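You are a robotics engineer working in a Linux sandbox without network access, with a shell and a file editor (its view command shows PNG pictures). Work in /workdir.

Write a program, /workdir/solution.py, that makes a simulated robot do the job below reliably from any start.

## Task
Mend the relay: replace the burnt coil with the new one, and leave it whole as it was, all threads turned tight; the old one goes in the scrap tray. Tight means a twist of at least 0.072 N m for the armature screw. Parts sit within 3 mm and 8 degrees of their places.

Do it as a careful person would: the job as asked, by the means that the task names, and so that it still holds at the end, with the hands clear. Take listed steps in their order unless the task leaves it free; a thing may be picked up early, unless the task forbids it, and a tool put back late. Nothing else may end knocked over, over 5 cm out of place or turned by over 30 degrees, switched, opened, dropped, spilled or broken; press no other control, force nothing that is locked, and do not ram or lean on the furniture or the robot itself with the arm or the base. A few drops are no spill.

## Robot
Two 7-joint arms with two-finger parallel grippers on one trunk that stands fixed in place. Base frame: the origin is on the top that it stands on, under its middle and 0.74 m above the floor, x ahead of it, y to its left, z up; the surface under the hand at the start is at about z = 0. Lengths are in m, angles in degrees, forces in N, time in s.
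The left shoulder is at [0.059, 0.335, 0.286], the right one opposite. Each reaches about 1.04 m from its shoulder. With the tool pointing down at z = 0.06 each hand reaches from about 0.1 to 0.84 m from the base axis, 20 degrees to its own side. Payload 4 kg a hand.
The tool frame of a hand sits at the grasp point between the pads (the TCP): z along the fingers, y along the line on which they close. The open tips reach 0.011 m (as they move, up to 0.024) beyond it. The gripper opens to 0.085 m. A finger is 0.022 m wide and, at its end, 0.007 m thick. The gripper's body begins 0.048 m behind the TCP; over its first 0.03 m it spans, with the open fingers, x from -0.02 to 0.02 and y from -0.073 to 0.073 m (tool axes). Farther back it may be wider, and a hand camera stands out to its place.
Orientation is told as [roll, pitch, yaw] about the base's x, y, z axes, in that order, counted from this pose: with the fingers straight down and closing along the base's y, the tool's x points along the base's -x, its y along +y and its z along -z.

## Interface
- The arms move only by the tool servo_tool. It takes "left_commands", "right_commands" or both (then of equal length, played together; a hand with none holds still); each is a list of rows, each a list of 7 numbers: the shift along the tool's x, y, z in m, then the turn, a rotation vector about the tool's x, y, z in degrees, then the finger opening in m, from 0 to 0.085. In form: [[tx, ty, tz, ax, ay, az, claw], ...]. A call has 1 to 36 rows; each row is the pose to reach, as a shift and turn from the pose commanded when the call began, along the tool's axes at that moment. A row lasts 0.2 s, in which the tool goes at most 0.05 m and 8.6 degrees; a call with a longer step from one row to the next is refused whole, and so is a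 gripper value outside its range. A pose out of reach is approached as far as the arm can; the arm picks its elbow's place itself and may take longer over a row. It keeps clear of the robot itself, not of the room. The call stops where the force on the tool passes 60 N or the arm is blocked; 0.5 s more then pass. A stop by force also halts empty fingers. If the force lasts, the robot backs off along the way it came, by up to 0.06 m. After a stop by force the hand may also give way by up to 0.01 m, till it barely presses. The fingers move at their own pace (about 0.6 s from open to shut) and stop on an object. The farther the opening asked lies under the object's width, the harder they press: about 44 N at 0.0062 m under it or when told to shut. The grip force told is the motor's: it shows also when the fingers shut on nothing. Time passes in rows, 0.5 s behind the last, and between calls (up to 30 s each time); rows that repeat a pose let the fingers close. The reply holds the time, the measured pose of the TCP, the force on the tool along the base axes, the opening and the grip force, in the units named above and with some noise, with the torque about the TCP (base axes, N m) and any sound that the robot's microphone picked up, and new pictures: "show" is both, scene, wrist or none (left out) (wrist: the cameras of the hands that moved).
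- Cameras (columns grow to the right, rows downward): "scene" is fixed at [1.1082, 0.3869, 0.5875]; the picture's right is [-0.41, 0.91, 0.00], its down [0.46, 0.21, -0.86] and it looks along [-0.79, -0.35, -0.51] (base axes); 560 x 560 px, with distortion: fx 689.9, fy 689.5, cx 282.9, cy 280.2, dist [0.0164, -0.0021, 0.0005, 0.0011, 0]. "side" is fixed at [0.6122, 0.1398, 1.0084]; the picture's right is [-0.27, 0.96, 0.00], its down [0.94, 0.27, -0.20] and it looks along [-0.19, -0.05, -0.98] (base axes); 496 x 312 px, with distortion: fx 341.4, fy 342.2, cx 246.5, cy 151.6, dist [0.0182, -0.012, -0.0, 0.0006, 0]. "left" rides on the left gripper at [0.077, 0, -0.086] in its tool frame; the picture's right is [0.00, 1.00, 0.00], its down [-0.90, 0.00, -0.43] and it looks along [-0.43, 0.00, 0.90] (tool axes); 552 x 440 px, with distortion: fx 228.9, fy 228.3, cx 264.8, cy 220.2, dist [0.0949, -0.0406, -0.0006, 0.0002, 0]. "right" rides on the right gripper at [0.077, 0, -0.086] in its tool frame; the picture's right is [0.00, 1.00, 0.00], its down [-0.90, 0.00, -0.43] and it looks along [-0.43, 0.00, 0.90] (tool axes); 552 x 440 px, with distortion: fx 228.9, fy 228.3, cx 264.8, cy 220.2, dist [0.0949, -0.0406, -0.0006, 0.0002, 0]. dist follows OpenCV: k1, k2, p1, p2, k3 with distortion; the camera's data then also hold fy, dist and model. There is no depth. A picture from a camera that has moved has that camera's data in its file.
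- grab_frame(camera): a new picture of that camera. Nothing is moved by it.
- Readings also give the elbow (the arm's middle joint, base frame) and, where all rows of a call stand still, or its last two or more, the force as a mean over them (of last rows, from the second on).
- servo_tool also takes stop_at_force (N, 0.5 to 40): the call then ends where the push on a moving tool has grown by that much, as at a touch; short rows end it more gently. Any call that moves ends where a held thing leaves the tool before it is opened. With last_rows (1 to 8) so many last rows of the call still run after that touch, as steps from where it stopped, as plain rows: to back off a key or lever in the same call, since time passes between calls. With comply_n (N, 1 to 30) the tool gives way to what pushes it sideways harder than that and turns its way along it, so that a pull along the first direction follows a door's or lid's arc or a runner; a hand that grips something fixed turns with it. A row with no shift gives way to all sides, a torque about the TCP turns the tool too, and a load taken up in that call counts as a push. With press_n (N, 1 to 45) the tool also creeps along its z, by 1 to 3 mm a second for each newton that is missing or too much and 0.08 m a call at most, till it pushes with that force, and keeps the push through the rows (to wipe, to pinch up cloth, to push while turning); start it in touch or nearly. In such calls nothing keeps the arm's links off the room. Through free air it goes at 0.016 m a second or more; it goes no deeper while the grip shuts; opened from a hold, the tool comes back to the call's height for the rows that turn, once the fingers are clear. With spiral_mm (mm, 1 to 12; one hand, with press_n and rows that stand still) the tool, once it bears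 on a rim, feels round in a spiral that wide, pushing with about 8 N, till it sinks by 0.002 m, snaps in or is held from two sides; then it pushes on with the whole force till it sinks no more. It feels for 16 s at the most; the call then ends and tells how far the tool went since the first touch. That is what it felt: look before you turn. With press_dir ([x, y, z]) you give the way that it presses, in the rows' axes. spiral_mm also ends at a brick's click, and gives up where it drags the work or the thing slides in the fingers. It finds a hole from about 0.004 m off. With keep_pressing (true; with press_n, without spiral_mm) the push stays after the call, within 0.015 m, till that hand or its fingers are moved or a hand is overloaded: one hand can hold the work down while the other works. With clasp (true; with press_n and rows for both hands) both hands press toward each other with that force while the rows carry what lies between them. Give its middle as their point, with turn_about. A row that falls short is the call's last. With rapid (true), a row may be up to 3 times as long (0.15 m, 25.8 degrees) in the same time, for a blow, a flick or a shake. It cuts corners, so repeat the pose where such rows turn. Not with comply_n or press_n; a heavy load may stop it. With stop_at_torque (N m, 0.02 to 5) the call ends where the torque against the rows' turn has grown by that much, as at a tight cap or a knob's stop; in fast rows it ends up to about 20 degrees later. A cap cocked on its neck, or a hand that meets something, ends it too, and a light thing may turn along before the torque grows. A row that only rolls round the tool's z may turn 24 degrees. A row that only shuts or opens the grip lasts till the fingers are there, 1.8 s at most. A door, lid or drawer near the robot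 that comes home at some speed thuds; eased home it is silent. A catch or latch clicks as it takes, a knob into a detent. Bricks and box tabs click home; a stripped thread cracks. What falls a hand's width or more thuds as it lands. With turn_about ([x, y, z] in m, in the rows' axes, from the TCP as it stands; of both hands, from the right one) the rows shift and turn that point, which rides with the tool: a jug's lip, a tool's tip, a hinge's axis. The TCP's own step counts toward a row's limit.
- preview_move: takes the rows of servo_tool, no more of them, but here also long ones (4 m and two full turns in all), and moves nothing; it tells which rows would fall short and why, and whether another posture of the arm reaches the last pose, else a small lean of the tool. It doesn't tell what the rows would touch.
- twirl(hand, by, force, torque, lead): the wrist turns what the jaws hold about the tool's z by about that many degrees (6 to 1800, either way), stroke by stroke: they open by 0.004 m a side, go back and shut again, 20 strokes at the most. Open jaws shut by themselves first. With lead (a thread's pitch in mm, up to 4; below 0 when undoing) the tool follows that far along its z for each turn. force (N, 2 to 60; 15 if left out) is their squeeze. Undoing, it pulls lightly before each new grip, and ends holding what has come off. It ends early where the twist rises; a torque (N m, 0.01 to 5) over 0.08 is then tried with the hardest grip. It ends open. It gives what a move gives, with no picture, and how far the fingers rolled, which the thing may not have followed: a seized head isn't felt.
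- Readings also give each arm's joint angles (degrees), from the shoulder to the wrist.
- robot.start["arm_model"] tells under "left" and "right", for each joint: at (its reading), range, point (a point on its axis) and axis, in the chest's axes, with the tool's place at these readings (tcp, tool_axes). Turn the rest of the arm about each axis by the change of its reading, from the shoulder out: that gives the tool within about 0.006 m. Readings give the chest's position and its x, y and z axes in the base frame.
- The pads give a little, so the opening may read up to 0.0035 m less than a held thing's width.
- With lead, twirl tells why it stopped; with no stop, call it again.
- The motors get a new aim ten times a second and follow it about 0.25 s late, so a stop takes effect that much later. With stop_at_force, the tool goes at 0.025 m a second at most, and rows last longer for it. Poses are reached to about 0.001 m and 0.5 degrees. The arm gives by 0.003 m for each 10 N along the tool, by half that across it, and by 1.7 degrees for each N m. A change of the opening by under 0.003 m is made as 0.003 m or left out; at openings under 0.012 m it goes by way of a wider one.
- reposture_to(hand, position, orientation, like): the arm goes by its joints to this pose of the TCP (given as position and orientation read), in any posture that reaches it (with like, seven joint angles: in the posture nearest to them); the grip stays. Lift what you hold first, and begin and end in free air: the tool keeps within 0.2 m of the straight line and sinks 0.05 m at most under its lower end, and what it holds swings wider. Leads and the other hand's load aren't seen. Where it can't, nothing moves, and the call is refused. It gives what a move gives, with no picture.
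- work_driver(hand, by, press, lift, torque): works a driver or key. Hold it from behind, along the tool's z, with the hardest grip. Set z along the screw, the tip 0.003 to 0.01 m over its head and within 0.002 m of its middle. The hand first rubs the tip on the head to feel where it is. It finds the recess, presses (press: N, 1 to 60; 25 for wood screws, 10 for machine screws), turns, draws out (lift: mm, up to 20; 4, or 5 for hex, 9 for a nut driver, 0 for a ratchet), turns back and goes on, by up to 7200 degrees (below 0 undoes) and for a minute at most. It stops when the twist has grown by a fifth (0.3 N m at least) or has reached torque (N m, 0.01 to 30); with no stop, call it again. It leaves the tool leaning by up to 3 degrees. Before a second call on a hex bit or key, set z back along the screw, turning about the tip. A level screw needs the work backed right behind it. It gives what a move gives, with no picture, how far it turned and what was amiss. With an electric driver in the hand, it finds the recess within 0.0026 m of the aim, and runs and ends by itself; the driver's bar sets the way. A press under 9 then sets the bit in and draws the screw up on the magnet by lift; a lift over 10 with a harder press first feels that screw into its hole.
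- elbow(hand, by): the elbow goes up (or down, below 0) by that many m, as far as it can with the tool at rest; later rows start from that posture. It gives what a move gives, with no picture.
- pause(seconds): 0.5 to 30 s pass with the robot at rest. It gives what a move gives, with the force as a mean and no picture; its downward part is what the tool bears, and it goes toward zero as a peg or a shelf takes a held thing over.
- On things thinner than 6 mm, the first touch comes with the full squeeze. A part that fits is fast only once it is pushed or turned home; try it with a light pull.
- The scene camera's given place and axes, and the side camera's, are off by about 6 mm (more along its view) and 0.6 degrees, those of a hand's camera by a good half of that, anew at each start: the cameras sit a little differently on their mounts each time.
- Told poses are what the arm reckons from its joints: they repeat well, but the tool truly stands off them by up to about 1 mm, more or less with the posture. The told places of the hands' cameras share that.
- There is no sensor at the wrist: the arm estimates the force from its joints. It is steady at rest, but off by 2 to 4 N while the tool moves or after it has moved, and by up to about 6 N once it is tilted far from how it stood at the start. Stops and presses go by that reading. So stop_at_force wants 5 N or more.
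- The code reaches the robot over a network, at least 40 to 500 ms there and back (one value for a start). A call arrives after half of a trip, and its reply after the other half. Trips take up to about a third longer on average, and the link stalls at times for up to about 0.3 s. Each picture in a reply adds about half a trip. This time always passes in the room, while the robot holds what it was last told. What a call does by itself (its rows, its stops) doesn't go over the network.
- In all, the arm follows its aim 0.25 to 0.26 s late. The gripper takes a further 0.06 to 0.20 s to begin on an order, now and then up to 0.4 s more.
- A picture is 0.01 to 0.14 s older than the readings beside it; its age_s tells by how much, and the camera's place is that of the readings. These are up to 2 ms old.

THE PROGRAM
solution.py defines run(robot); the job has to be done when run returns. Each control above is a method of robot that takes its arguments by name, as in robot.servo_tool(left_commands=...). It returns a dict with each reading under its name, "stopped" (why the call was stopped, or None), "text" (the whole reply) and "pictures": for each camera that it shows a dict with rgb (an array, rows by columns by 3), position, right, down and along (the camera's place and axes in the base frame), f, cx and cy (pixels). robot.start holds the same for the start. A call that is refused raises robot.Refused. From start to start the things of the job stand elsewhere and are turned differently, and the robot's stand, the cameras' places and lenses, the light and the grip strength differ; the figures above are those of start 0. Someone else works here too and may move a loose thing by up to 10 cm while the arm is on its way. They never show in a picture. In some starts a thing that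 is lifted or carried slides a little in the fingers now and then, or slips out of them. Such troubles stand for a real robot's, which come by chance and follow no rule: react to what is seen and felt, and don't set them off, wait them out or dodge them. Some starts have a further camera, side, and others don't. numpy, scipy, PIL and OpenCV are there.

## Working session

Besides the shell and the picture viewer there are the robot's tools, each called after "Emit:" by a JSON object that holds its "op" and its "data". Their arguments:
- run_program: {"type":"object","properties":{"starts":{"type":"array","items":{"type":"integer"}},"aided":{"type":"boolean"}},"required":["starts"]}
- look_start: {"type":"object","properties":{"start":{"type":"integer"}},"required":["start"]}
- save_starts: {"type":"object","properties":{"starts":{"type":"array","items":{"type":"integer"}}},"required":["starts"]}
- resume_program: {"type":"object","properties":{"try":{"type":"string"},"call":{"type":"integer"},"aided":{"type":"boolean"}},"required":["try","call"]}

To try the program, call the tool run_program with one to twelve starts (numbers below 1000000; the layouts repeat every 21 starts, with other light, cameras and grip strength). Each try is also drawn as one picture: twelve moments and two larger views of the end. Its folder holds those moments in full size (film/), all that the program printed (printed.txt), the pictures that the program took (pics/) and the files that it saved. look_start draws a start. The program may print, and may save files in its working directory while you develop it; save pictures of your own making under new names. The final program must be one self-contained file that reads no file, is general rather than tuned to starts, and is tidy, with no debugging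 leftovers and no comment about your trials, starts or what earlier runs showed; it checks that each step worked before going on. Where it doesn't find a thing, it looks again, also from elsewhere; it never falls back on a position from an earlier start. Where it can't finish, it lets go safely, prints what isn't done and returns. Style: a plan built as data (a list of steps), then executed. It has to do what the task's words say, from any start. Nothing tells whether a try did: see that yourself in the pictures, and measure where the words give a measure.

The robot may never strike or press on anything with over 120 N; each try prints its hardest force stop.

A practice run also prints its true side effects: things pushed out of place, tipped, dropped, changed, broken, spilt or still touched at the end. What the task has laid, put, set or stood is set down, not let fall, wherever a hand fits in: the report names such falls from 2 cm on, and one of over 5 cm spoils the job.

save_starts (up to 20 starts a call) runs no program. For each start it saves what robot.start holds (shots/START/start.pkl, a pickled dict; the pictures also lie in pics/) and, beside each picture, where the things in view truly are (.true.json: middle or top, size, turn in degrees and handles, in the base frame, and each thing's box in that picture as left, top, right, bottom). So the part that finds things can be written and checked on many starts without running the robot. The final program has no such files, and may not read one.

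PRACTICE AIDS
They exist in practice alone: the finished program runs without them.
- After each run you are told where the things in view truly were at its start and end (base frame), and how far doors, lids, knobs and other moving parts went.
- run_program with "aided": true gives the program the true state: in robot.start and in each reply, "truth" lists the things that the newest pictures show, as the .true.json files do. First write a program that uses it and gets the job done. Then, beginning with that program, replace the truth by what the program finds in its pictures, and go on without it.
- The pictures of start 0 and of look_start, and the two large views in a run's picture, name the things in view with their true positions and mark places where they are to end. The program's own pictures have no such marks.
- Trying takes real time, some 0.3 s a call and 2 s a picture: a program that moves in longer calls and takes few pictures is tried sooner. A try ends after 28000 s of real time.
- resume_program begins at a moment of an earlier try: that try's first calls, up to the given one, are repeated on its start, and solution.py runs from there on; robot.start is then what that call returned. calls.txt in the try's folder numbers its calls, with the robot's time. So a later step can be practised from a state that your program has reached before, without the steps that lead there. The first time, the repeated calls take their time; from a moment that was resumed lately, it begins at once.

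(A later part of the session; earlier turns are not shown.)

```bash
cd /workdir && cat dev/m_bench.py
```

```text
# ---------------------------------------------------------------- finding, taking and putting

LEVEL = (0.004, 0.004, 0, 0, 0, 5)
FREE = (0.004, 0.004, 0.004, 5, 5, 5)
LEANS = [turn(14 * math.cos(a), 14 * math.sin(a)) for a in np.arange(8) * np.pi / 4]
AHEAD = vec(0.48, 0.1, 0)
STATIONS = [down((0.6, 0.17, 0.28), 10, -15), down((0.32, 0.17, 0.32)), down((0.36, 0.17, 0.33), 180)]
RIGHT_REST = down((0.42, -0.29, 0.42), 180)
DRIVER_GRIP = down((-0.019, 0, 0.026), 180)
# By the head, with the shank standing out beside the pads; or end to end, to get it away from an edge.
SCREW_GRIPS = [down((x, y, SHUT_TIPS + 0.001), yaw) for x, y, yaw in ((0.0175, 0, 180), (0.0065, 0.007, 90), (0.0065, -0.007, 90))]
HANDLE_WIDTH = 0.0295

# The TCP's height over an upright part's foot, the opening to come with and the width to expect.
GRIPS = {'cover': (0.05, WIDE, 0.055), 'armature': (0.0255, 0.045, 0.022),
         'burnt coil': (0.04, 0.055, 0.034), 'new coil': (0.026, 0.06, 0.036)}


class Bench:
    """What is known of the things on the table, and how the hands handle them."""

    def __init__(self, robot):
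        self.link = Link(robot)
        self.left, self.right = Hand(self.link, 'left'), Hand(self.link, 'right')
        self.parts = make_parts()
        (self.relay, self.cover, self.armature, self.screw,
         self.burnt, self.coil, self.driver, self.tray) = self.parts.values()
        self.overviews, self.failed_grips = [], []

    @property
    def top(self):
        return 0 if self.relay.pose is None else self.relay.pose[2, 3]

    def seat(self, part):
        return self.relay.pose @ SEATS[part.name]

    def seated(self, part):
        """Whether the part's pose is that of its place in the relay."""
        if part.name not in SEATS:
            return False
        miss = inv(self.seat(part)) @ part.pose
        return norm(miss[:3, 3]) < 0.004 and miss[2, 2] > 0.99 and abs(wrap(heading(miss), part.period)) < 8

    def besides(self, part):
        return [p for p in self.parts.values() if p is not part and p.state != 'lost']

    def in_front(self, part, pose):
        """The shapes that may hide the part, leaving out the one that it is in."""
        def contains(other):
            point = apply(inv(other.pose) @ pose, part.middle)
            return (point > other.low).all() and (point < other.high).all()

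        return [([*p.solids, *p.unseen], p.pose) for p in self.besides(part) if not contains(p)]

    def in_work_area(self, point):
        """Whether a point is over the table and not at the leaflet, which shows pictures of the parts."""
        aside = point[1] - self.relay.pose[1, 3]
        return aside < 0.3 and (aside > -0.19 or point[0] < 0.38)

    def relief(self, part, margin):
        return Relief(self.besides(part), self.top, margin)

    # ------------------------------------------------------------ seeing

    def may_lean(self, part):
        return part.state in ('loose', 'lost') and part in (self.armature, self.burnt, self.coil, self.driver)

    def fit(self, part, view, pose):
        """The likeness and pose of the part's edges in a view; it leans no other way unless it clearly does."""
        others = self.in_front(part, pose)
        level = refine(part, view, pose, LEVEL, others)
        if not self.may_lean(part):
            return level
        tilted = refine(part, view, level[1], FREE, others)
        return tilted if tilted[0] > level[0] + 0.03 else level

    def match(self, part, view, pose):
        """The likeness and pose of the part in a view, close to this pose. A loose one may be raised or propped up."""
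        others, centre = self.in_front(part, pose), apply(pose, part.middle)
        kinds, starts = [[pose]], [pose]
        if self.may_lean(part) and part.twin is not None:
            plumb, ray = about(part, pose, turn(*lean_of(pose))), centre - view.pose[:3, 3]
            plumb, twin = sorted((plumb, plumb @ part.twin), key=lambda level: level[2, 2] < -0.5)

            def raised(level, height):
                foot = apply(level, part.points)[:, 2].min() - self.top
                return frame(ray * (height - foot) / ray[2]) @ level

            kinds += [[raised(plumb, 0)], [raised(plumb, 0.008)]]
            kinds += [[about(part, raised(plumb, 0.004), lean) for lean in LEANS[i::2]] for i in (0, 1)]
            kinds += [[raised(twin, height)] for height in (0, 0.008)]
        step = turn_step(part, view, centre)
        for kind in kinds:
            square = part.period == 90 and abs(kind[0][2, 2]) > 0.99 and part.state != 'fitted'
            yaws = np.arange(-45, 45, step) if square else step * np.arange(-2, 3)
            turned = [about(part, start, turn(z=yaw)) for start in kind for yaw in yaws]
            starts.append(ranked(part, view, turned, 0.012, others)[0][1])
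        fits = [self.fit(part, view, start) for start in starts]
        return max(fits, key=lambda fit: fit[0] - 0.004 * min(norm(lean_of(fit[1])), 14) + 0.04 * fit[1][2, 2])

    def search(self, part, view, near, radius, wrong=()):
        """The likeness and pose of what looks most like the part in a view, away from places known to be wrong."""
        others = [p for p in self.besides(part) if part.tiny or p.state != 'parked']
        reliefs = [Relief([p for p in others if p is not but], self.top, 0.004) for but in (None, self.relay)]
        seats = [self.seat(part)] if part.colour and part.name in SEATS else []
        core, found = (part.points + part.middle) / 2, []

        def has_room(pose):
            in_relay = any(norm((pose - seat)[:3, 3]) < 0.022 for seat in seats)
            return reliefs[in_relay].sunk(apply(pose, core)) < 0.01

        for rest in part.rests:
            poses, tried, fits = guesses(part, rest, view, self.top, near, radius), [*wrong] * 3, []
            if part is not self.relay and part is not self.tray:
                poses = [pose for pose in poses if self.in_work_area(apply(pose, part.middle))]
            if rest is STILL:
                poses += [seat for seat in seats if view.sees(apply(seat, [part.middle]))]
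            for _, pose in ranked(part, view, poses, 0.03 if part.clear else 0.015):
                centre = apply(pose, part.middle)
                if has_room(pose) and sum(norm(centre - other) < 0.03 for other in tried) < 3:
                    tried.append(centre)
                    fits.append(self.fit(part, view, pose))
                if len(fits) == 6:
                    break
            score, pose = best_of(fits)
            if score > 0.5 * part.sure:
                closer = self.match(part, view, pose)
                score, pose = closer if has_room(closer[1]) else (score, pose)
            found.append((score * (1 if rest is part.rests[0] or part.clear or part.tiny else 0.85), pose))
        return best_of(found)

    def accept(self, part, score, pose):
        if score > part.sure:
            part.pose = pose
            part.state = 'fitted' if self.seated(part) else 'loose'
        return score > part.sure

    def vantages(self, point, distance, rolls):
        """Poses from which the left camera sees a point, the hand keeping to the open part of the table."""
        target = vec(max(point[0], 0.3), max(point[1], AHEAD[1]), point[2])
        poses = [self.left.aimed(target, distance, self.left.leaning(target, roll=roll)) for roll in rolls]
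        return [pose for pose in poses if self.left.reaches(pose)]

    def find(self, part):
        """Look for a lost part, first around where it was, then all over the table; two views have to agree."""
        if part.state != 'lost':
            return
        left, plan, wrong, doubtful = self.left, [], [], []
        self.make_room(left)
        near = AHEAD if part.pose is None else vec(*part.centre[:2], self.top)
        if part is self.cover and norm(near - self.relay.pose[:3, 3]) < 0.05:
            high = self.feel_cover(self.seat(part), 0.09)
            if high > -0.005:
                part.pose, part.state = shift(z=high) @ self.seat(part), 'fitted'
                return
        left.opening = WIDE
        if part.pose is not None:
            plan = [(pose, near, 0.25) for pose in self.vantages(near, 0.25 if part.tiny else 0.33, (0, -70, 70))]
        aside = [shift(0.04, 0.07) @ station @ turn(z=-40) for station in STATIONS]
        plan += [(pose, near if part.clear else AHEAD, 0.6) for pose in STATIONS[::-1] + aside]
        for station, around, radius in plan:
            left.go(station)
            score, pose = self.search(part, left.look(), around, radius, wrong)
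            if score > 0.8 * part.sure:
                for vantage in self.vantages(apply(pose, part.middle), 0.24, (35, -35)):
                    left.go(vantage)
                    doubtful.append(self.match(part, left.look(), pose))
                    if self.accept(part, *doubtful[-1]):
                        return
                wrong.append(apply(pose, part.middle))
        score, pose = best_of(doubtful)
        if not self.accept(part, 1.2 * score, pose):
            raise Stuck(f'the {part.name} is nowhere to be seen')

    def feel_cover(self, pose, leeway):
        """How much higher than the top of a cover at this pose the shut fingers meet something."""
        left = self.left
        middle = flat(*apply(pose, self.cover.middle), heading(pose))
        touches = [middle @ down((-0.02, 0, self.cover.middle[2] + SHUT_TIPS), yaw) for yaw in (180, 0)]
        touch = touches[self.best(left, touches, 0, self.cover)]
        left.opening = 0
        left.go(shift(z=leeway + 0.02) @ touch)
        left.move(shift(z=leeway) @ touch, rest=3)
        high = left.touch_down(touch[2, 3])
        left.slide(leeway - high, 0.01)
        left.opening = WIDE
        return high

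    def follow(self, part, view):
        """Bring the part's pose up to date from a view; gives how far it is from where it was thought to be.

        Where the hand has put the armature is known better than a picture shows it.
        """
        before = part.centre
        score, pose = self.match(part, view, part.pose)
        if score < part.sure:
            state, part.state = part.state, 'loose'
            wider, elsewhere = self.search(part, view, before, 0.16)
            if wider > max(part.sure, score + 0.1):
                pose = elsewhere
            elif score > 0.7 * part.sure:
                part.state = state
            else:
                part.lose()
                raise Retry(f'the {part.name} is not where it was')
        in_place = np.linalg.norm(apply(pose, part.points) - apply(part.pose, part.points), axis=1).max() < 0.002
        if not (part is self.armature and part.state == 'parked' and in_place):
            part.pose = pose
        return norm(part.centre - before)

    def measure(self, hand):
        """Look at the relay from all round, to learn its pose as this arm reckons it and how the camera sits."""
        self.make_room(hand)
        hand.opening = WIDE
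        target, views = apply(self.relay.pose, (0, 0, 0.04)), []
        for roll, lean, distance in ((150, 10, 0.27), (60, 5, 0.2), (-30, 15, 0.2), (-120, 5, 0.2), (-120, 20, 0.28)):
            goal = hand.aimed(target, distance, hand.leaning(target, lean, roll))
            if not views:
                hand.go(goal)
            views.append(hand.look(goal))
        mount = hand.mount
        score, pose = calibrate(hand, self.relay, views)
        if score < self.relay.sure:
            hand.mount = mount
            raise Retry(f'the {hand.side} camera does not show the relay clearly')
        if hand is self.left:
            self.relay.pose = pose
            for part in self.parts.values():
                if part.state == 'fitted':
                    part.pose = self.seat(part)
        else:
            hand.offset = hand.offset + (pose - self.relay.pose)[:3, 3]
        return views

    # ------------------------------------------------------------ handling

    def make_room(self, hand):
        """Take the other hand out of this one's way."""
        if hand is self.left:
            other, goal = self.right, RIGHT_REST
        else:
            other, goal = self.left, down((0.48, self.relay.pose[1, 3] + 0.33, 0.3), 180)
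        if norm((other.pose - goal)[:3, 3]) > 0.02:
            other.rise(0.2)
            if other is self.right:
                if other.pose[0, 3] > 0.3:
                    other.rise(0.34)
                else:
                    other.travel(down((0.34, -0.12, 0.38), 180))
            other.travel(goal)

    def troubles(self, hand, goals, width, part, approach=0):
        """For each tool pose: whether it is out of reach, how much it is hindered, and whether the arm is cramped."""
        relief, points = self.relief(part, 0.006), hand_points(width)

        def trouble(goal):
            way = [goal, above_all(goal @ shift(z=-approach))] if approach else [goal]
            tries = sum(norm((goal - grip)[:3, 3]) < 0.012 and norm(rotvec(inv(grip) @ goal)) < 15
                        for grip in self.failed_grips)
            sunk = max(math.ceil(relief.sunk(apply(goal, points)) / 0.004), 0)
            return not all(map(hand.reaches, way)), sunk + 3 * tries, hand.cramped(goal)

        return [trouble(goal) for goal in goals]

    def best(self, hand, goals, width, part, approach=0):
        """Which of these tool poses, given in order of preference, the arm takes with the least trouble."""
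        troubles = self.troubles(hand, goals, width, part, approach)
        return troubles.index(min(troubles))

    def bother(self, hand, part, grips):
        """Whether the best grip of this kind is out of reach, and how much it is hindered."""
        goals, opening, _ = grips(hand, part)
        return min(self.troubles(hand, goals, opening, part, 0.14))[:2]

    def fallen(self, part):
        return part not in (self.driver, self.screw) and part.pose[2, 2] < 0.8

    def grips(self, hand, part):
        """Ways to take the part as it lies: tool poses, the opening to come with and the width to expect."""
        pose = part.pose
        if part is self.driver:
            grip = pose @ inv(part.rests[0]) @ DRIVER_GRIP
            return [grip @ shift(-back) @ turn(z=roll) @ turn(y=lean) for lean in (0, 25, -25)
                    for back in (0, 0.03, 0.055) for roll in (0, 180)], 0.05, HANDLE_WIDTH
        if part is self.screw and pose[2, 2] < -0.9:
            point = (*part.centre[:2], self.top + SHUT_TIPS + 0.001)
            return [down(point, yaw) @ shift(0.006) for yaw in (180, 90, 270)], 0.02, 0.0075
        if part is self.screw:
            return [pose @ inv(part.rests[0]) @ grip for grip in SCREW_GRIPS], 0.02, 0.0105
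        if self.fallen(part):
            return self.righting_grips(part)
        if part.state == 'loose' and part in (self.coil, self.burnt):
            point = apply(pose, (0, 0, 0.033))
            return [frame(point, rot(0, 0, swing) @ hand.leaning(point)) @ shift(z=-0.006)
                    for swing in (0, 25, -25, 55, -55, 90, -90, 180)], 0.06, 0.034
        height, opening, width = GRIPS[part.name]
        yaws = (0, 180) if part is self.armature else (180, 0)
        return [pose @ down((0, 0, height), yaw) for yaw in yaws], opening, width

    def righting_grips(self, part):
        """Grips on a fallen part, the hand leaning toward the side that is to be up after a quarter turn."""
        x, y, z = part.pose[:3, :3].T
        if part is self.cover:
            size = part.high - part.low
            ups, width = ([z, -z], size[1]) if abs(x[2]) > 0.7 else ([x, -x], size[1 if z[2] < -0.7 else 2])
            corners = [np.round(part.pose[:3, :3].T @ (up + (0, 0, 1))) for up in ups]
            points = [apply(part.pose, part.middle + corner * (size / 2 - 0.014)) for corner in corners]
        else:
            ups, width = [z] if z[2] > -0.6 else [y, -y], 0.07 if part is self.armature else 0.034
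            points = [part.centre if part is self.armature else apply(part.pose, (0, 0, 0.032))] * 2
        goals = [down(point, math.degrees(math.atan2(-up[1], -up[0])), -30) for point, up in zip(points, ups)]
        return self.off_the_floor(part, goals, width)

    def plumb_grips(self, hand, part):
        """Grips across the narrow side of a fallen part, to take it as it lies to where there is more room."""
        size = part.high - part.low
        across = np.where(abs(part.pose[2, :3]) < 0.7, size, 1).argmin()
        point = (*part.centre[:2], apply(part.pose, part.points)[:, 2].max() - 0.014)
        yaw = math.degrees(math.atan2(part.pose[1, across], part.pose[0, across]))
        return self.off_the_floor(part, [down(point, yaw + roll) for roll in (90, -90)], size[across])

    def off_the_floor(self, part, goals, width):
        """These grips, drawn back till the fingers clear what the part lies on."""
        floor = max(self.top, apply(part.pose, part.points)[:, 2].min()) + 0.002
        depth = max(floor - apply(goals[0], hand_points(width))[:, 2].min(), 0)
        return [goal @ shift(z=depth / goal[2, 2]) for goal in goals], min(width + 0.028, WIDE), width

    def pick(self, hand, part):
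        """Close the hand on the part, following it with the camera on the way in."""
        self.find(part)
        self.make_room(hand)
        if part.period <= 180 and part.pose[0, 0] < 0 and part.pose[2, 2] > 0.8:
            part.pose = part.pose @ turn(z=180)
        hemmed_in = self.fallen(part) and self.bother(hand, part, self.plumb_grips) < self.bother(hand, part, self.grips)
        grips = self.plumb_grips if hemmed_in else self.grips
        goals, opening, width = grips(hand, part)
        state, fixed = part.state, part.state == 'fitted' and part is not self.armature
        proper = state == 'fitted' or state == 'parked' and part is self.driver
        choice = 0 if proper else self.best(hand, goals, opening, part, 0.14)

        def goal():
            return grips(hand, part)[0][choice]

        def look(*goals, **options):
            before = goal()
            moved = self.follow(part, hand.look(*goals, **options))
            if moved > 0.02 or part.state != state or norm(rotvec(inv(before) @ goal())) > 50:
                raise Retry(f'the {part.name} has been moved')

        hand.opening = WIDE
        self.failed_grips.append(goal())
        hand.go(goal() @ shift(z=-0.14))
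        if not fixed:
            look()
        if not fixed and part is self.cover and abs(part.pose[2, 2]) > 0.8:
            hollow = self.feel_cover(part.pose, 0.015) < -0.005
            look(goal() @ shift(z=-0.14))
            if hollow == (part.pose[2, 2] > 0):
                part.pose = about(part, part.pose, turn(x=180), part.pose[:3, :3])
                raise Retry('the cover stands the other way up')
        hand.opening, self.failed_grips[-1] = opening, goal()
        if not fixed:
            look(goal() @ shift(z=-0.05), **({} if proper else {'stop_at_force': 15}))
        hand.move(goal() @ shift(z=-0.05), rest=1)
        if not hand.advance(goal() @ shift(z=-0.001)):
            if not fixed:
                part.lose()
            raise Retry(f'the fingers met something on their way to the {part.name}')
        hand.settle(goal())
        if not (fixed or part.clear or part.tiny):
            look()
            if norm((goal() - hand.pose)[:3, 3]) > 0.006:
                raise Retry(f'the {part.name} has shifted')
        if part is self.armature:
            hand.close_in(goal(), width)
        if not hand.close(width):
            part.lose()
            raise Retry(f'the grip on the {part.name} is not right')
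        if not hemmed_in:
            self.failed_grips = []
        round_side = part is self.driver or state == 'loose' and part in (self.coil, self.burnt)
        hand.take(part, pinched(part, inv(hand.pose) @ part.pose, round_side))

    def review_hold(self, hand):
        if hand.part not in (self.cover, self.screw):
            hand.held = in_fingers(hand.part, hand.look(), hand.held)

    def carry(self, hand, *goals):
        """Take what the hand holds to above the last goal, as low as the other things allow."""
        relief = self.relief(hand.part, 0.016)
        points = np.vstack([apply(hand.held, hand.part.points), hand_points(hand.width)])
        poses = [hand.pose] + hand.path(goals, 0.02, 7)
        heights = []
        for pose in poses:
            body = apply(pose, points)
            heights.append(pose[2, 3] + max(relief.sunk(body) + 0.016, self.top + 0.026 - body[:, 2].min()))
        heights[0], heights[-1] = max(heights[0], poses[0][2, 3]), max(heights[-1], poses[-1][2, 3] + 0.02)
        hill = np.minimum(np.maximum.accumulate(heights), np.maximum.accumulate(heights[::-1])[::-1])
        hand.move(*(at_height(pose, hill[max(i - 1, 0):i + 2].max()) for i, pose in enumerate(poses)), rest=1)

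    def hover(self, hand, place):
        """Carry the held part over a place; gives the hand's pose that puts it there."""
        self.carry(hand, place @ inv(hand.held))
        held = hand.held
        self.review_hold(hand)
        if hand.held is not held:
            self.carry(hand, place @ inv(hand.held))
        return place @ inv(hand.held)

    def bring(self, hand, place):
        """Carry the held part over a place and lower it till it touches; gives how much too high it stands."""
        return hand.lower(self.hover(hand, place))

    def release(self, hand, state, pose):
        """Let go, back off and give a view of the part."""
        part = hand.part
        hand.let_go()
        part.state, part.pose = state, pose
        hand.back_off(0.05)
        hand.opening = WIDE
        return hand.look(hand.pose @ shift(z=-0.04))

    def spot(self, hand, origin, tried):
        """A pose for the held part, laid as at origin, on bare table beside the relay and away from those tried."""
        part, (x, y) = hand.part, self.relay.pose[:2, 3]
        wish = {self.coil: (0.48, y + 0.19), self.cover: (0.62, y + 0.2), self.armature: (x + 0.02, y + 0.1),
                self.driver: (0.36, y + 0.13)}.get(part, (x - 0.06, y + 0.11))
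        wish = vec(*wish, self.top)
        reliefs = [(self.relief(part, margin), weight) for margin, weight in ((0.007, 3), (0.02, 0.3), (0.035, 0.1))]
        reach = norm((part.high - part.low)[:2] if part is self.cover else part.high - part.low) / 2 + 0.005
        disc = np.array([p for p in grid(reach, 0.006) if norm(p) < reach])
        gripper = np.vstack([hand_points(min(hand.width + 0.026, WIDE)), hand_points(WIDE) - (0, 0, 0.09)])

        def cost(spot):
            points = spot + disc
            seen = [view.clutter(points) for view in self.overviews if view.sees(points).all()]
            crowded = sum(weight for relief, weight in reliefs if relief.sunk(points) > 0.003)
            return (norm(spot - wish) + 3 * min(seen, default=0.05) + crowded
                    + sum(norm(spot - apply(place, part.middle)) < 0.06 for place in tried))

        options = []
        for spot in wish + grid(0.24, 0.02):
            if 0.085 < spot[1] - y < 0.225 and 0.35 < spot[0] < 0.72:
                crowded = cost(spot)
                for yaw in (0, 90, 180, 270):
                    place = flat(*spot, yaw + 45 * (part is self.coil)) @ origin
                    goal = place @ inv(hand.held)
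                    blocked = reliefs[0][0].sunk(apply(goal, gripper)) > 0.002 or hand.cramped(goal)
                    options.append((crowded + 2 * blocked + norm(rotvec(goal @ inv(hand.pose))) / 1000, place))

        def can_be_righted(place):
            part.pose = place
            return not self.fallen(part) or not any(self.bother(hand, part, self.grips))

        for choosy in (True, False):
            for price, place in sorted(options, key=lambda option: option[0]):
                if choosy and price > 1:
                    break
                if all(hand.reaches(place @ inv(hand.held) @ shift(z=-back)) for back in (0, 0.1)):
                    if not choosy or can_be_righted(place):
                        return place
        raise Stuck(f'there is no place to put the {part.name}')

    def set_down(self, hand):
        """Put the held part on a bare spot, as nearly upright as the grip allows."""
        part, tried, high = hand.part, [], 0
        self.review_hold(hand)

        def trouble(rest):
            lean, _, plumb = (rest @ inv(hand.held))[2, :3]
            return plumb > -0.35 or lean < -0.7, rest is not part.rests[0], plumb < -0.7

        rest = min((part.rests[0], turn(y=90), turn(y=-90), turn(x=90), turn(x=-90), turn(x=180)), key=trouble)
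        tool = rest @ inv(hand.held)
        lowest = min(apply(rest, part.points)[:, 2].min(), apply(tool, hand_points(hand.width))[:, 2].min() + 0.001)
        origin = frame(-vec(*apply(rest, part.middle)[:2], lowest)) @ rest
        for _ in range(3):
            tried.append(self.spot(hand, origin, tried))
            before, high = high, self.bring(hand, tried[-1])
            if high < 0.004 or abs(high - before) < 0.002:
                break
        place = shift(z=self.top - apply(part.pose, part.points)[:, 2].min()) @ part.pose
        self.follow(part, self.release(hand, 'loose' if part is self.driver else 'parked', place))
```

```bash
cd /workdir && cat dev/m_geom.py dev/m_hand.py
```

```text
import functools
import itertools
import math

import cv2
import numpy as np
from scipy.spatial.transform import Rotation

DOWN = np.diag([-1.0, 1.0, -1.0])
STILL = np.eye(4)


class Retry(Exception):
    """A step went wrong in a way that another attempt can mend."""


class Slipped(Retry):
    """The held thing is no longer between the fingers."""


class Unscrew(Retry):
    """The work has to be taken up again from undoing the screw."""


class Stuck(Exception):
    """The job cannot go on."""


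# ---------------------------------------------------------------- geometry

def vec(*v):
    return np.array(v, float)


def norm(v):
    return float(np.linalg.norm(v))


def rot(*degrees):
    return cv2.Rodrigues(np.radians(vec(*degrees)))[0]


def rotvec(R):
    return np.degrees(Rotation.from_matrix(R[:3, :3]).as_rotvec())


def frame(p=(0, 0, 0), R=np.eye(3)):
    T = np.eye(4)
    T[:3, :3], T[:3, 3] = R, p
    return T


def shift(x=0, y=0, z=0):
    return frame((x, y, z))


def turn(x=0, y=0, z=0):
    return frame(R=rot(x, y, z))


def inv(T):
    return frame(-T[:3, :3].T @ T[:3, 3], T[:3, :3].T)


def apply(T, points):
    return np.asarray(points, float) @ T[:3, :3].T + T[:3, 3]


def facing(roll=0, pitch=0, yaw=0):
    """Tool axes for an orientation as the robot tells it."""
    return Rotation.from_euler('xyz', [roll, pitch, yaw], degrees=True).as_matrix() @ DOWN


def down(p, yaw=0, pitch=0):
    return frame(p, facing(0, pitch, yaw))


def flat(x, y, z=0, yaw=0):
    return frame((x, y, z), rot(0, 0, yaw))


def at_height(T, z):
    return frame((T[0, 3], T[1, 3], z), T[:3, :3])


def heading(T):
    return math.degrees(math.atan2(T[1, 0], T[0, 0]))


def twist_about_z(R):
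    return math.degrees(math.atan2(R[1, 0] - R[0, 1], R[0, 0] + R[1, 1]))


def wrap(angle, period=360):
    return (angle + period / 2) % period - period / 2


class Arm:
    """Kinematics of one arm, to choose elbow-up postures."""

    def __init__(self, start, side):
        model, chest = start['arm_model'][side], vec(*start['chest position'])
        self.sense = 1 if side == 'left' else -1
        self.rest = vec(*model['at'])
        self.limit = np.array(model['range'], float)
        self.points = np.array(model['point']) + chest
        self.axes = np.array([vec(*a) / norm(a) for a in model['axis']])
        axes = Rotation.from_matrix(np.array(model['tool_axes']).T).as_matrix()
        self.tool = frame(vec(*model['tcp']) + chest, axes)
        self.shoulder = self.points[1]

    def forward(self, joints):
        T, points, axes = np.eye(4), [], []
        for p, a, change in zip(self.points, self.axes, joints - self.rest):
            points.append(apply(T, p))
            axes.append(T[:3, :3] @ a)
            R = rot(*(a * change))
            T = T @ frame(p - R @ p, R)
        return T @ self.tool, np.array(points), np.array(axes)

    def posture(self, goal):
        """Joint angles for a tool pose, the elbow as high as the limits allow, or None."""
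        wrist = goal[:3, 3] - 0.31 * goal[:3, 2] - self.shoulder
        q = vec(-self.sense * math.degrees(math.atan2(wrist[1], wrist[0])), 30, 0, 90, 0, 60, 0)
        q[6] = self.sense * twist_about_z(self.forward(q)[0][:3, :3].T @ goal[:3, :3])
        free = [0, 1, 3, 4, 5, 6]
        for swivel in (0, 15, -15, 30, -30):
            q[2] = swivel
            for _ in range(40):
                T, points, axes = self.forward(q)
                error = np.r_[goal[:3, 3] - T[:3, 3], 0.3 * np.radians(rotvec(goal[:3, :3] @ T[:3, :3].T))]
                if norm(error) < 1e-4:
                    break
                J = np.vstack([np.cross(axes, T[:3, 3] - points).T, 0.3 * axes.T])[:, free]
                step = np.degrees(J.T @ np.linalg.solve(J @ J.T + 1e-4 * np.eye(6), error))
                q[free] += step * min(1, 17 / np.abs(step).max())
            else:
                return None
            q = wrap(q)
            if (q > self.limit[:, 0] + 4).all() and (q < self.limit[:, 1] - 4).all():
                return q
        return None


# ---------------------------------------------------------------- motion

WIDE = 0.085
SHUT_TIPS = 0.024
SAFE_HEIGHT = 0.18


def above_all(pose):
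    return at_height(pose, max(pose[2, 3], SAFE_HEIGHT))


class Link:
    """The robot's controls and its newest readings."""

    def __init__(self, robot):
        self.robot, self.readings = robot, robot.start

    def call(self, control, **arguments):
        reply = getattr(self.robot, control)(**arguments)
        self.readings = reply
        return reply


class Hand:
    """One arm with its gripper and camera. Poses are given as the left arm reckons them."""

    def __init__(self, link, side):
        self.link, self.side = link, side
        self.arm = Arm(link.robot.start, side)
        self.offset = np.zeros(3)
        picture = link.robot.start['pictures'][side]
        axes = Rotation.from_matrix(np.array([picture[k] for k in ('right', 'down', 'along')]).T).as_matrix()
        self.mount = inv(self.pose) @ frame(picture['position'], axes)
        self.opening = self.room = WIDE
        self.part = self.held = self.held_width = self.view = None

    def read(self, name):
        return self.link.readings[f'{self.side}_{name}']

    @property
    def pose(self):
        return frame(self.read('position') - self.offset, facing(*self.read('orientation')))

    @property
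    def width(self):
        return self.read('gripper_width')

    def reaches(self, goal):
        """Whether the arm can take this pose, with its wrist clear of the other arm's foot."""
        wrist = apply(goal, np.outer((0.1, 0.2, 0.31), (0, 0, -1)))
        gaps = np.linalg.norm(wrist[:, :2] - self.arm.shoulder[:2] * (1, -1), axis=1)
        return gaps.min() > 0.16 and self.arm.posture(goal) is not None

    def cramped(self, goal):
        """Whether the wrist is close to the shoulder at this pose, or the tool points back at it."""
        away = apply(goal, (0, 0, -0.31)) - self.arm.shoulder
        return norm(away) < 0.31 or goal[:2, 2] @ away[:2] < -0.45 * norm(away[:2])

    def check_hold(self):
        if self.part:
            self.part.pose = self.pose @ self.held
            narrower = self.width < max(self.held_width - 0.006, self.held_width / 2)
            if narrower or 'left the tool' in (self.link.readings['stopped'] or ''):
                part, self.part = self.part, None
                part.lose()
                raise Slipped(f'the {part.name} slipped from the {self.side} hand')

    def send(self, steps, **options):
        rows = [[float(v) for v in (*D[:3, 3], *rotvec(D), self.opening)] for D in steps]
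        reply = self.link.call('servo_tool', **{f'{self.side}_commands': rows}, **options)
        self.check_hold()
        return reply

    def path(self, goals, step=None, degrees=8):
        """Eased straight legs through the goals, rolling the way that the wrist has room for."""
        step = step or (0.025 if self.part else 0.045)
        at, wrist, poses = self.pose, self.read('joint angles')[6], []
        for goal in goals:
            R = at[:3, :3].T @ goal[:3, :3]
            roll = twist_about_z(R)
            swing = rotvec(R @ rot(0, 0, -roll))
            if abs(wrist + self.arm.sense * roll) > 200:
                roll -= math.copysign(360, roll)
            wrist += self.arm.sense * roll
            way = goal[:3, 3] - at[:3, 3]
            count = math.ceil(1.3 * max(norm(way) / step, math.hypot(norm(swing), roll) / degrees, 0.5))
            for u in np.linspace(0, 1, count + 1)[1:]:
                u -= 0.3 * math.sin(2 * math.pi * u) / (2 * math.pi)
                poses.append(frame(at[:3, 3] + u * way, at[:3, :3] @ rot(*(u * swing)) @ rot(0, 0, u * roll)))
            at = goal
        return poses

    def play(self, poses, show=None, **options):
        base = self.pose
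        while poses:
            n = 1
            while n < min(36, len(poses)) and norm(rotvec(inv(base) @ poses[n])) < 170:
                n += 1
            rows, poses = poses[:n], poses[n:]
            if show and not poses:
                options['show'] = show
            reply = self.send([inv(base) @ T for T in rows], **options)
            base = rows[-1]
            if reply['stopped']:
                raise Retry(f'the {self.side} hand was stopped: {reply["stopped"]}')

    def move(self, *goals, step=None, rest=0, **options):
        """Through the goals, and once more to the last one if the hand ends off it."""
        for way in (goals, goals[-1:]):
            self.play(self.path(way, step) + [goals[-1]] * rest, **options)
            miss = inv(goals[-1]) @ self.pose
            if norm(miss[:3, 3]) < 0.006 and norm(rotvec(miss)) < 3:
                return
        raise Retry(f'the {self.side} hand fell short of its goal')

    def travel(self, goal):
        """Through free air to a pose, ending with the elbow up."""
        joints = self.arm.posture(goal)
        if joints is None:
            raise Retry(f'a pose is out of the {self.side} hand\'s reach')
        twin = wrap(joints * (1, 1, 1, 1, 1, -1, 1) + (0, 0, 0, 0, 180, 0, 180))
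        if abs(joints[5]) < 40 and abs(twin[4::2]).max() < 165:
            joints = min(joints, twin, key=lambda q: norm(q - self.read('joint angles')))
        angles = Rotation.from_matrix(goal[:3, :3] @ DOWN).as_euler('xyz', degrees=True)
        try:
            reply = self.link.call('reposture_to', hand=self.side, position=(goal[:3, 3] + self.offset).tolist(),
                                   orientation=angles.tolist(), like=joints.tolist())
        except self.link.robot.Refused:
            self.move(goal)
            return
        self.check_hold()
        if reply['stopped']:
            raise Retry(f'the {self.side} arm was stopped: {reply["stopped"]}')

    def rise(self, height):
        if self.pose[2, 3] < height - 0.002:
            self.play(self.path([at_height(self.pose, height)]))

    def back_off(self, distance):
        self.play(self.path([self.pose @ shift(z=-distance)], 0.02))

    def go(self, goal):
        """Up, across above everything, and down to a pose."""
        self.rise(SAFE_HEIGHT)
        self.travel(above_all(goal))
        if goal[2, 3] < SAFE_HEIGHT:
            self.move(goal)

    def settle(self, goal, point=(0, 0, 0), tolerance=0.0004):
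        """Bring a point that rides with the tool to where it is at the goal."""
        for _ in range(3):
            error = apply(goal, point) - apply(self.pose, point)
            if not tolerance < norm(error) < 0.01:
                break
            self.send([frame(self.pose[:3, :3].T @ error * 0.8)] * 3)

    def hop(self, way):
        """A very small shift, made in an arc so that the joints do not stick."""
        axes = self.pose[:3, :3]
        self.send([frame(axes.T @ (way + (0, 0, up / 1000))) for up in (3, 6, 6, 5, 4, 3, 2, 1, 0)])

    def slide(self, rise, step, **options):
        """Straight up or down."""
        way = self.pose[2, :3] * rise
        count = int(np.clip(math.ceil(abs(rise) / step), 1, 36))
        return self.send([frame(way * (i + 1) / count) for i in range(count)], **options)

    def advance(self, goal):
        """Straight to a pose that is turned as the tool is, unless something is in the way."""
        way = (inv(self.pose) @ goal)[:3, 3]
        count = int(np.clip(math.ceil(norm(way) / 0.004), 1, 36))
        return not self.send([frame(way * (i + 1) / count) for i in range(count)], stop_at_force=8)['stopped']

    def lower(self, goal):
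        """Set the held part down where it should touch at the goal; gives how far above that the hand ends."""
        over = shift(z=0.013) @ goal
        if self.pose[2, 3] < goal[2, 3] + 0.02 or self.advance(over):
            self.settle(over, apply(self.held, self.part.middle))
        return self.touch_down(goal[2, 3])

    def touch_down(self, height):
        for _ in range(4):
            before = self.pose[2, 3]
            stopped = self.slide(max(height - 0.012 - before, -0.03), 0.001, stop_at_force=5)['stopped']
            if self.pose[2, 3] < height + 0.002 or stopped and self.pose[2, 3] > before - 0.001:
                break
        return self.pose[2, 3] - height

    def press(self, force, **options):
        return self.send([STILL] * 5, press_n=force, **options)

    def close(self, width):
        """Shut the fingers on something of this width, or open them again; tells whether it was there."""
        self.room, self.opening = self.opening, 0
        self.send([STILL] * 2)
        gripped = abs(self.width - width) < 0.0045
        if not gripped:
            self.let_go()
        return gripped

    def close_in(self, goal, width):
        """Centre the open fingers on something that must not be jolted, and bring them up to it in small steps."""
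        for _ in range(3):
            error = (goal - self.pose)[:3, 3]
            if abs(error @ goal[:3, 1]) < 0.0003:
                break
            self.hop(0.8 * error)
        rows = [[0, 0, 0, 0, 0, 0, width + spare] for spare in (0.0085, 0.0053, 0.0021, -0.0011) for _ in range(2)]
        self.link.call('servo_tool', **{f'{self.side}_commands': rows})

    def take(self, part, held):
        self.part, self.held, self.held_width = part, held, self.width
        part.state = 'held'

    def let_go(self):
        self.opening, self.part = self.room, None
        self.send([STILL] * 2)

    def look(self, *goals, **options):
        if goals:
            self.move(*goals, rest=2, show='wrist', **options)
        else:
            self.send([STILL] * 2, show='wrist')
        self.view = View(self.link.readings['pictures'][self.side], self)
        return self.view

    def aimed(self, target, distance, axes):
        """The tool pose with these axes whose camera has the target in the middle of its picture."""
        return frame(target - axes @ apply(self.mount, (0, 0, distance)), axes)

    def leaning(self, target, lean=None, roll=0):
        """Tool axes that point down and away from the shoulder; with no roll the camera is on the far side."""
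        away = target[:2] - self.arm.shoulder[:2]
        if lean is None:
            lean = np.clip((norm(away) - 0.64) * 190, 0, 45)
        return facing(0, -lean, math.degrees(math.atan2(away[1], away[0]))) @ rot(0, 0, 180 + roll)
```

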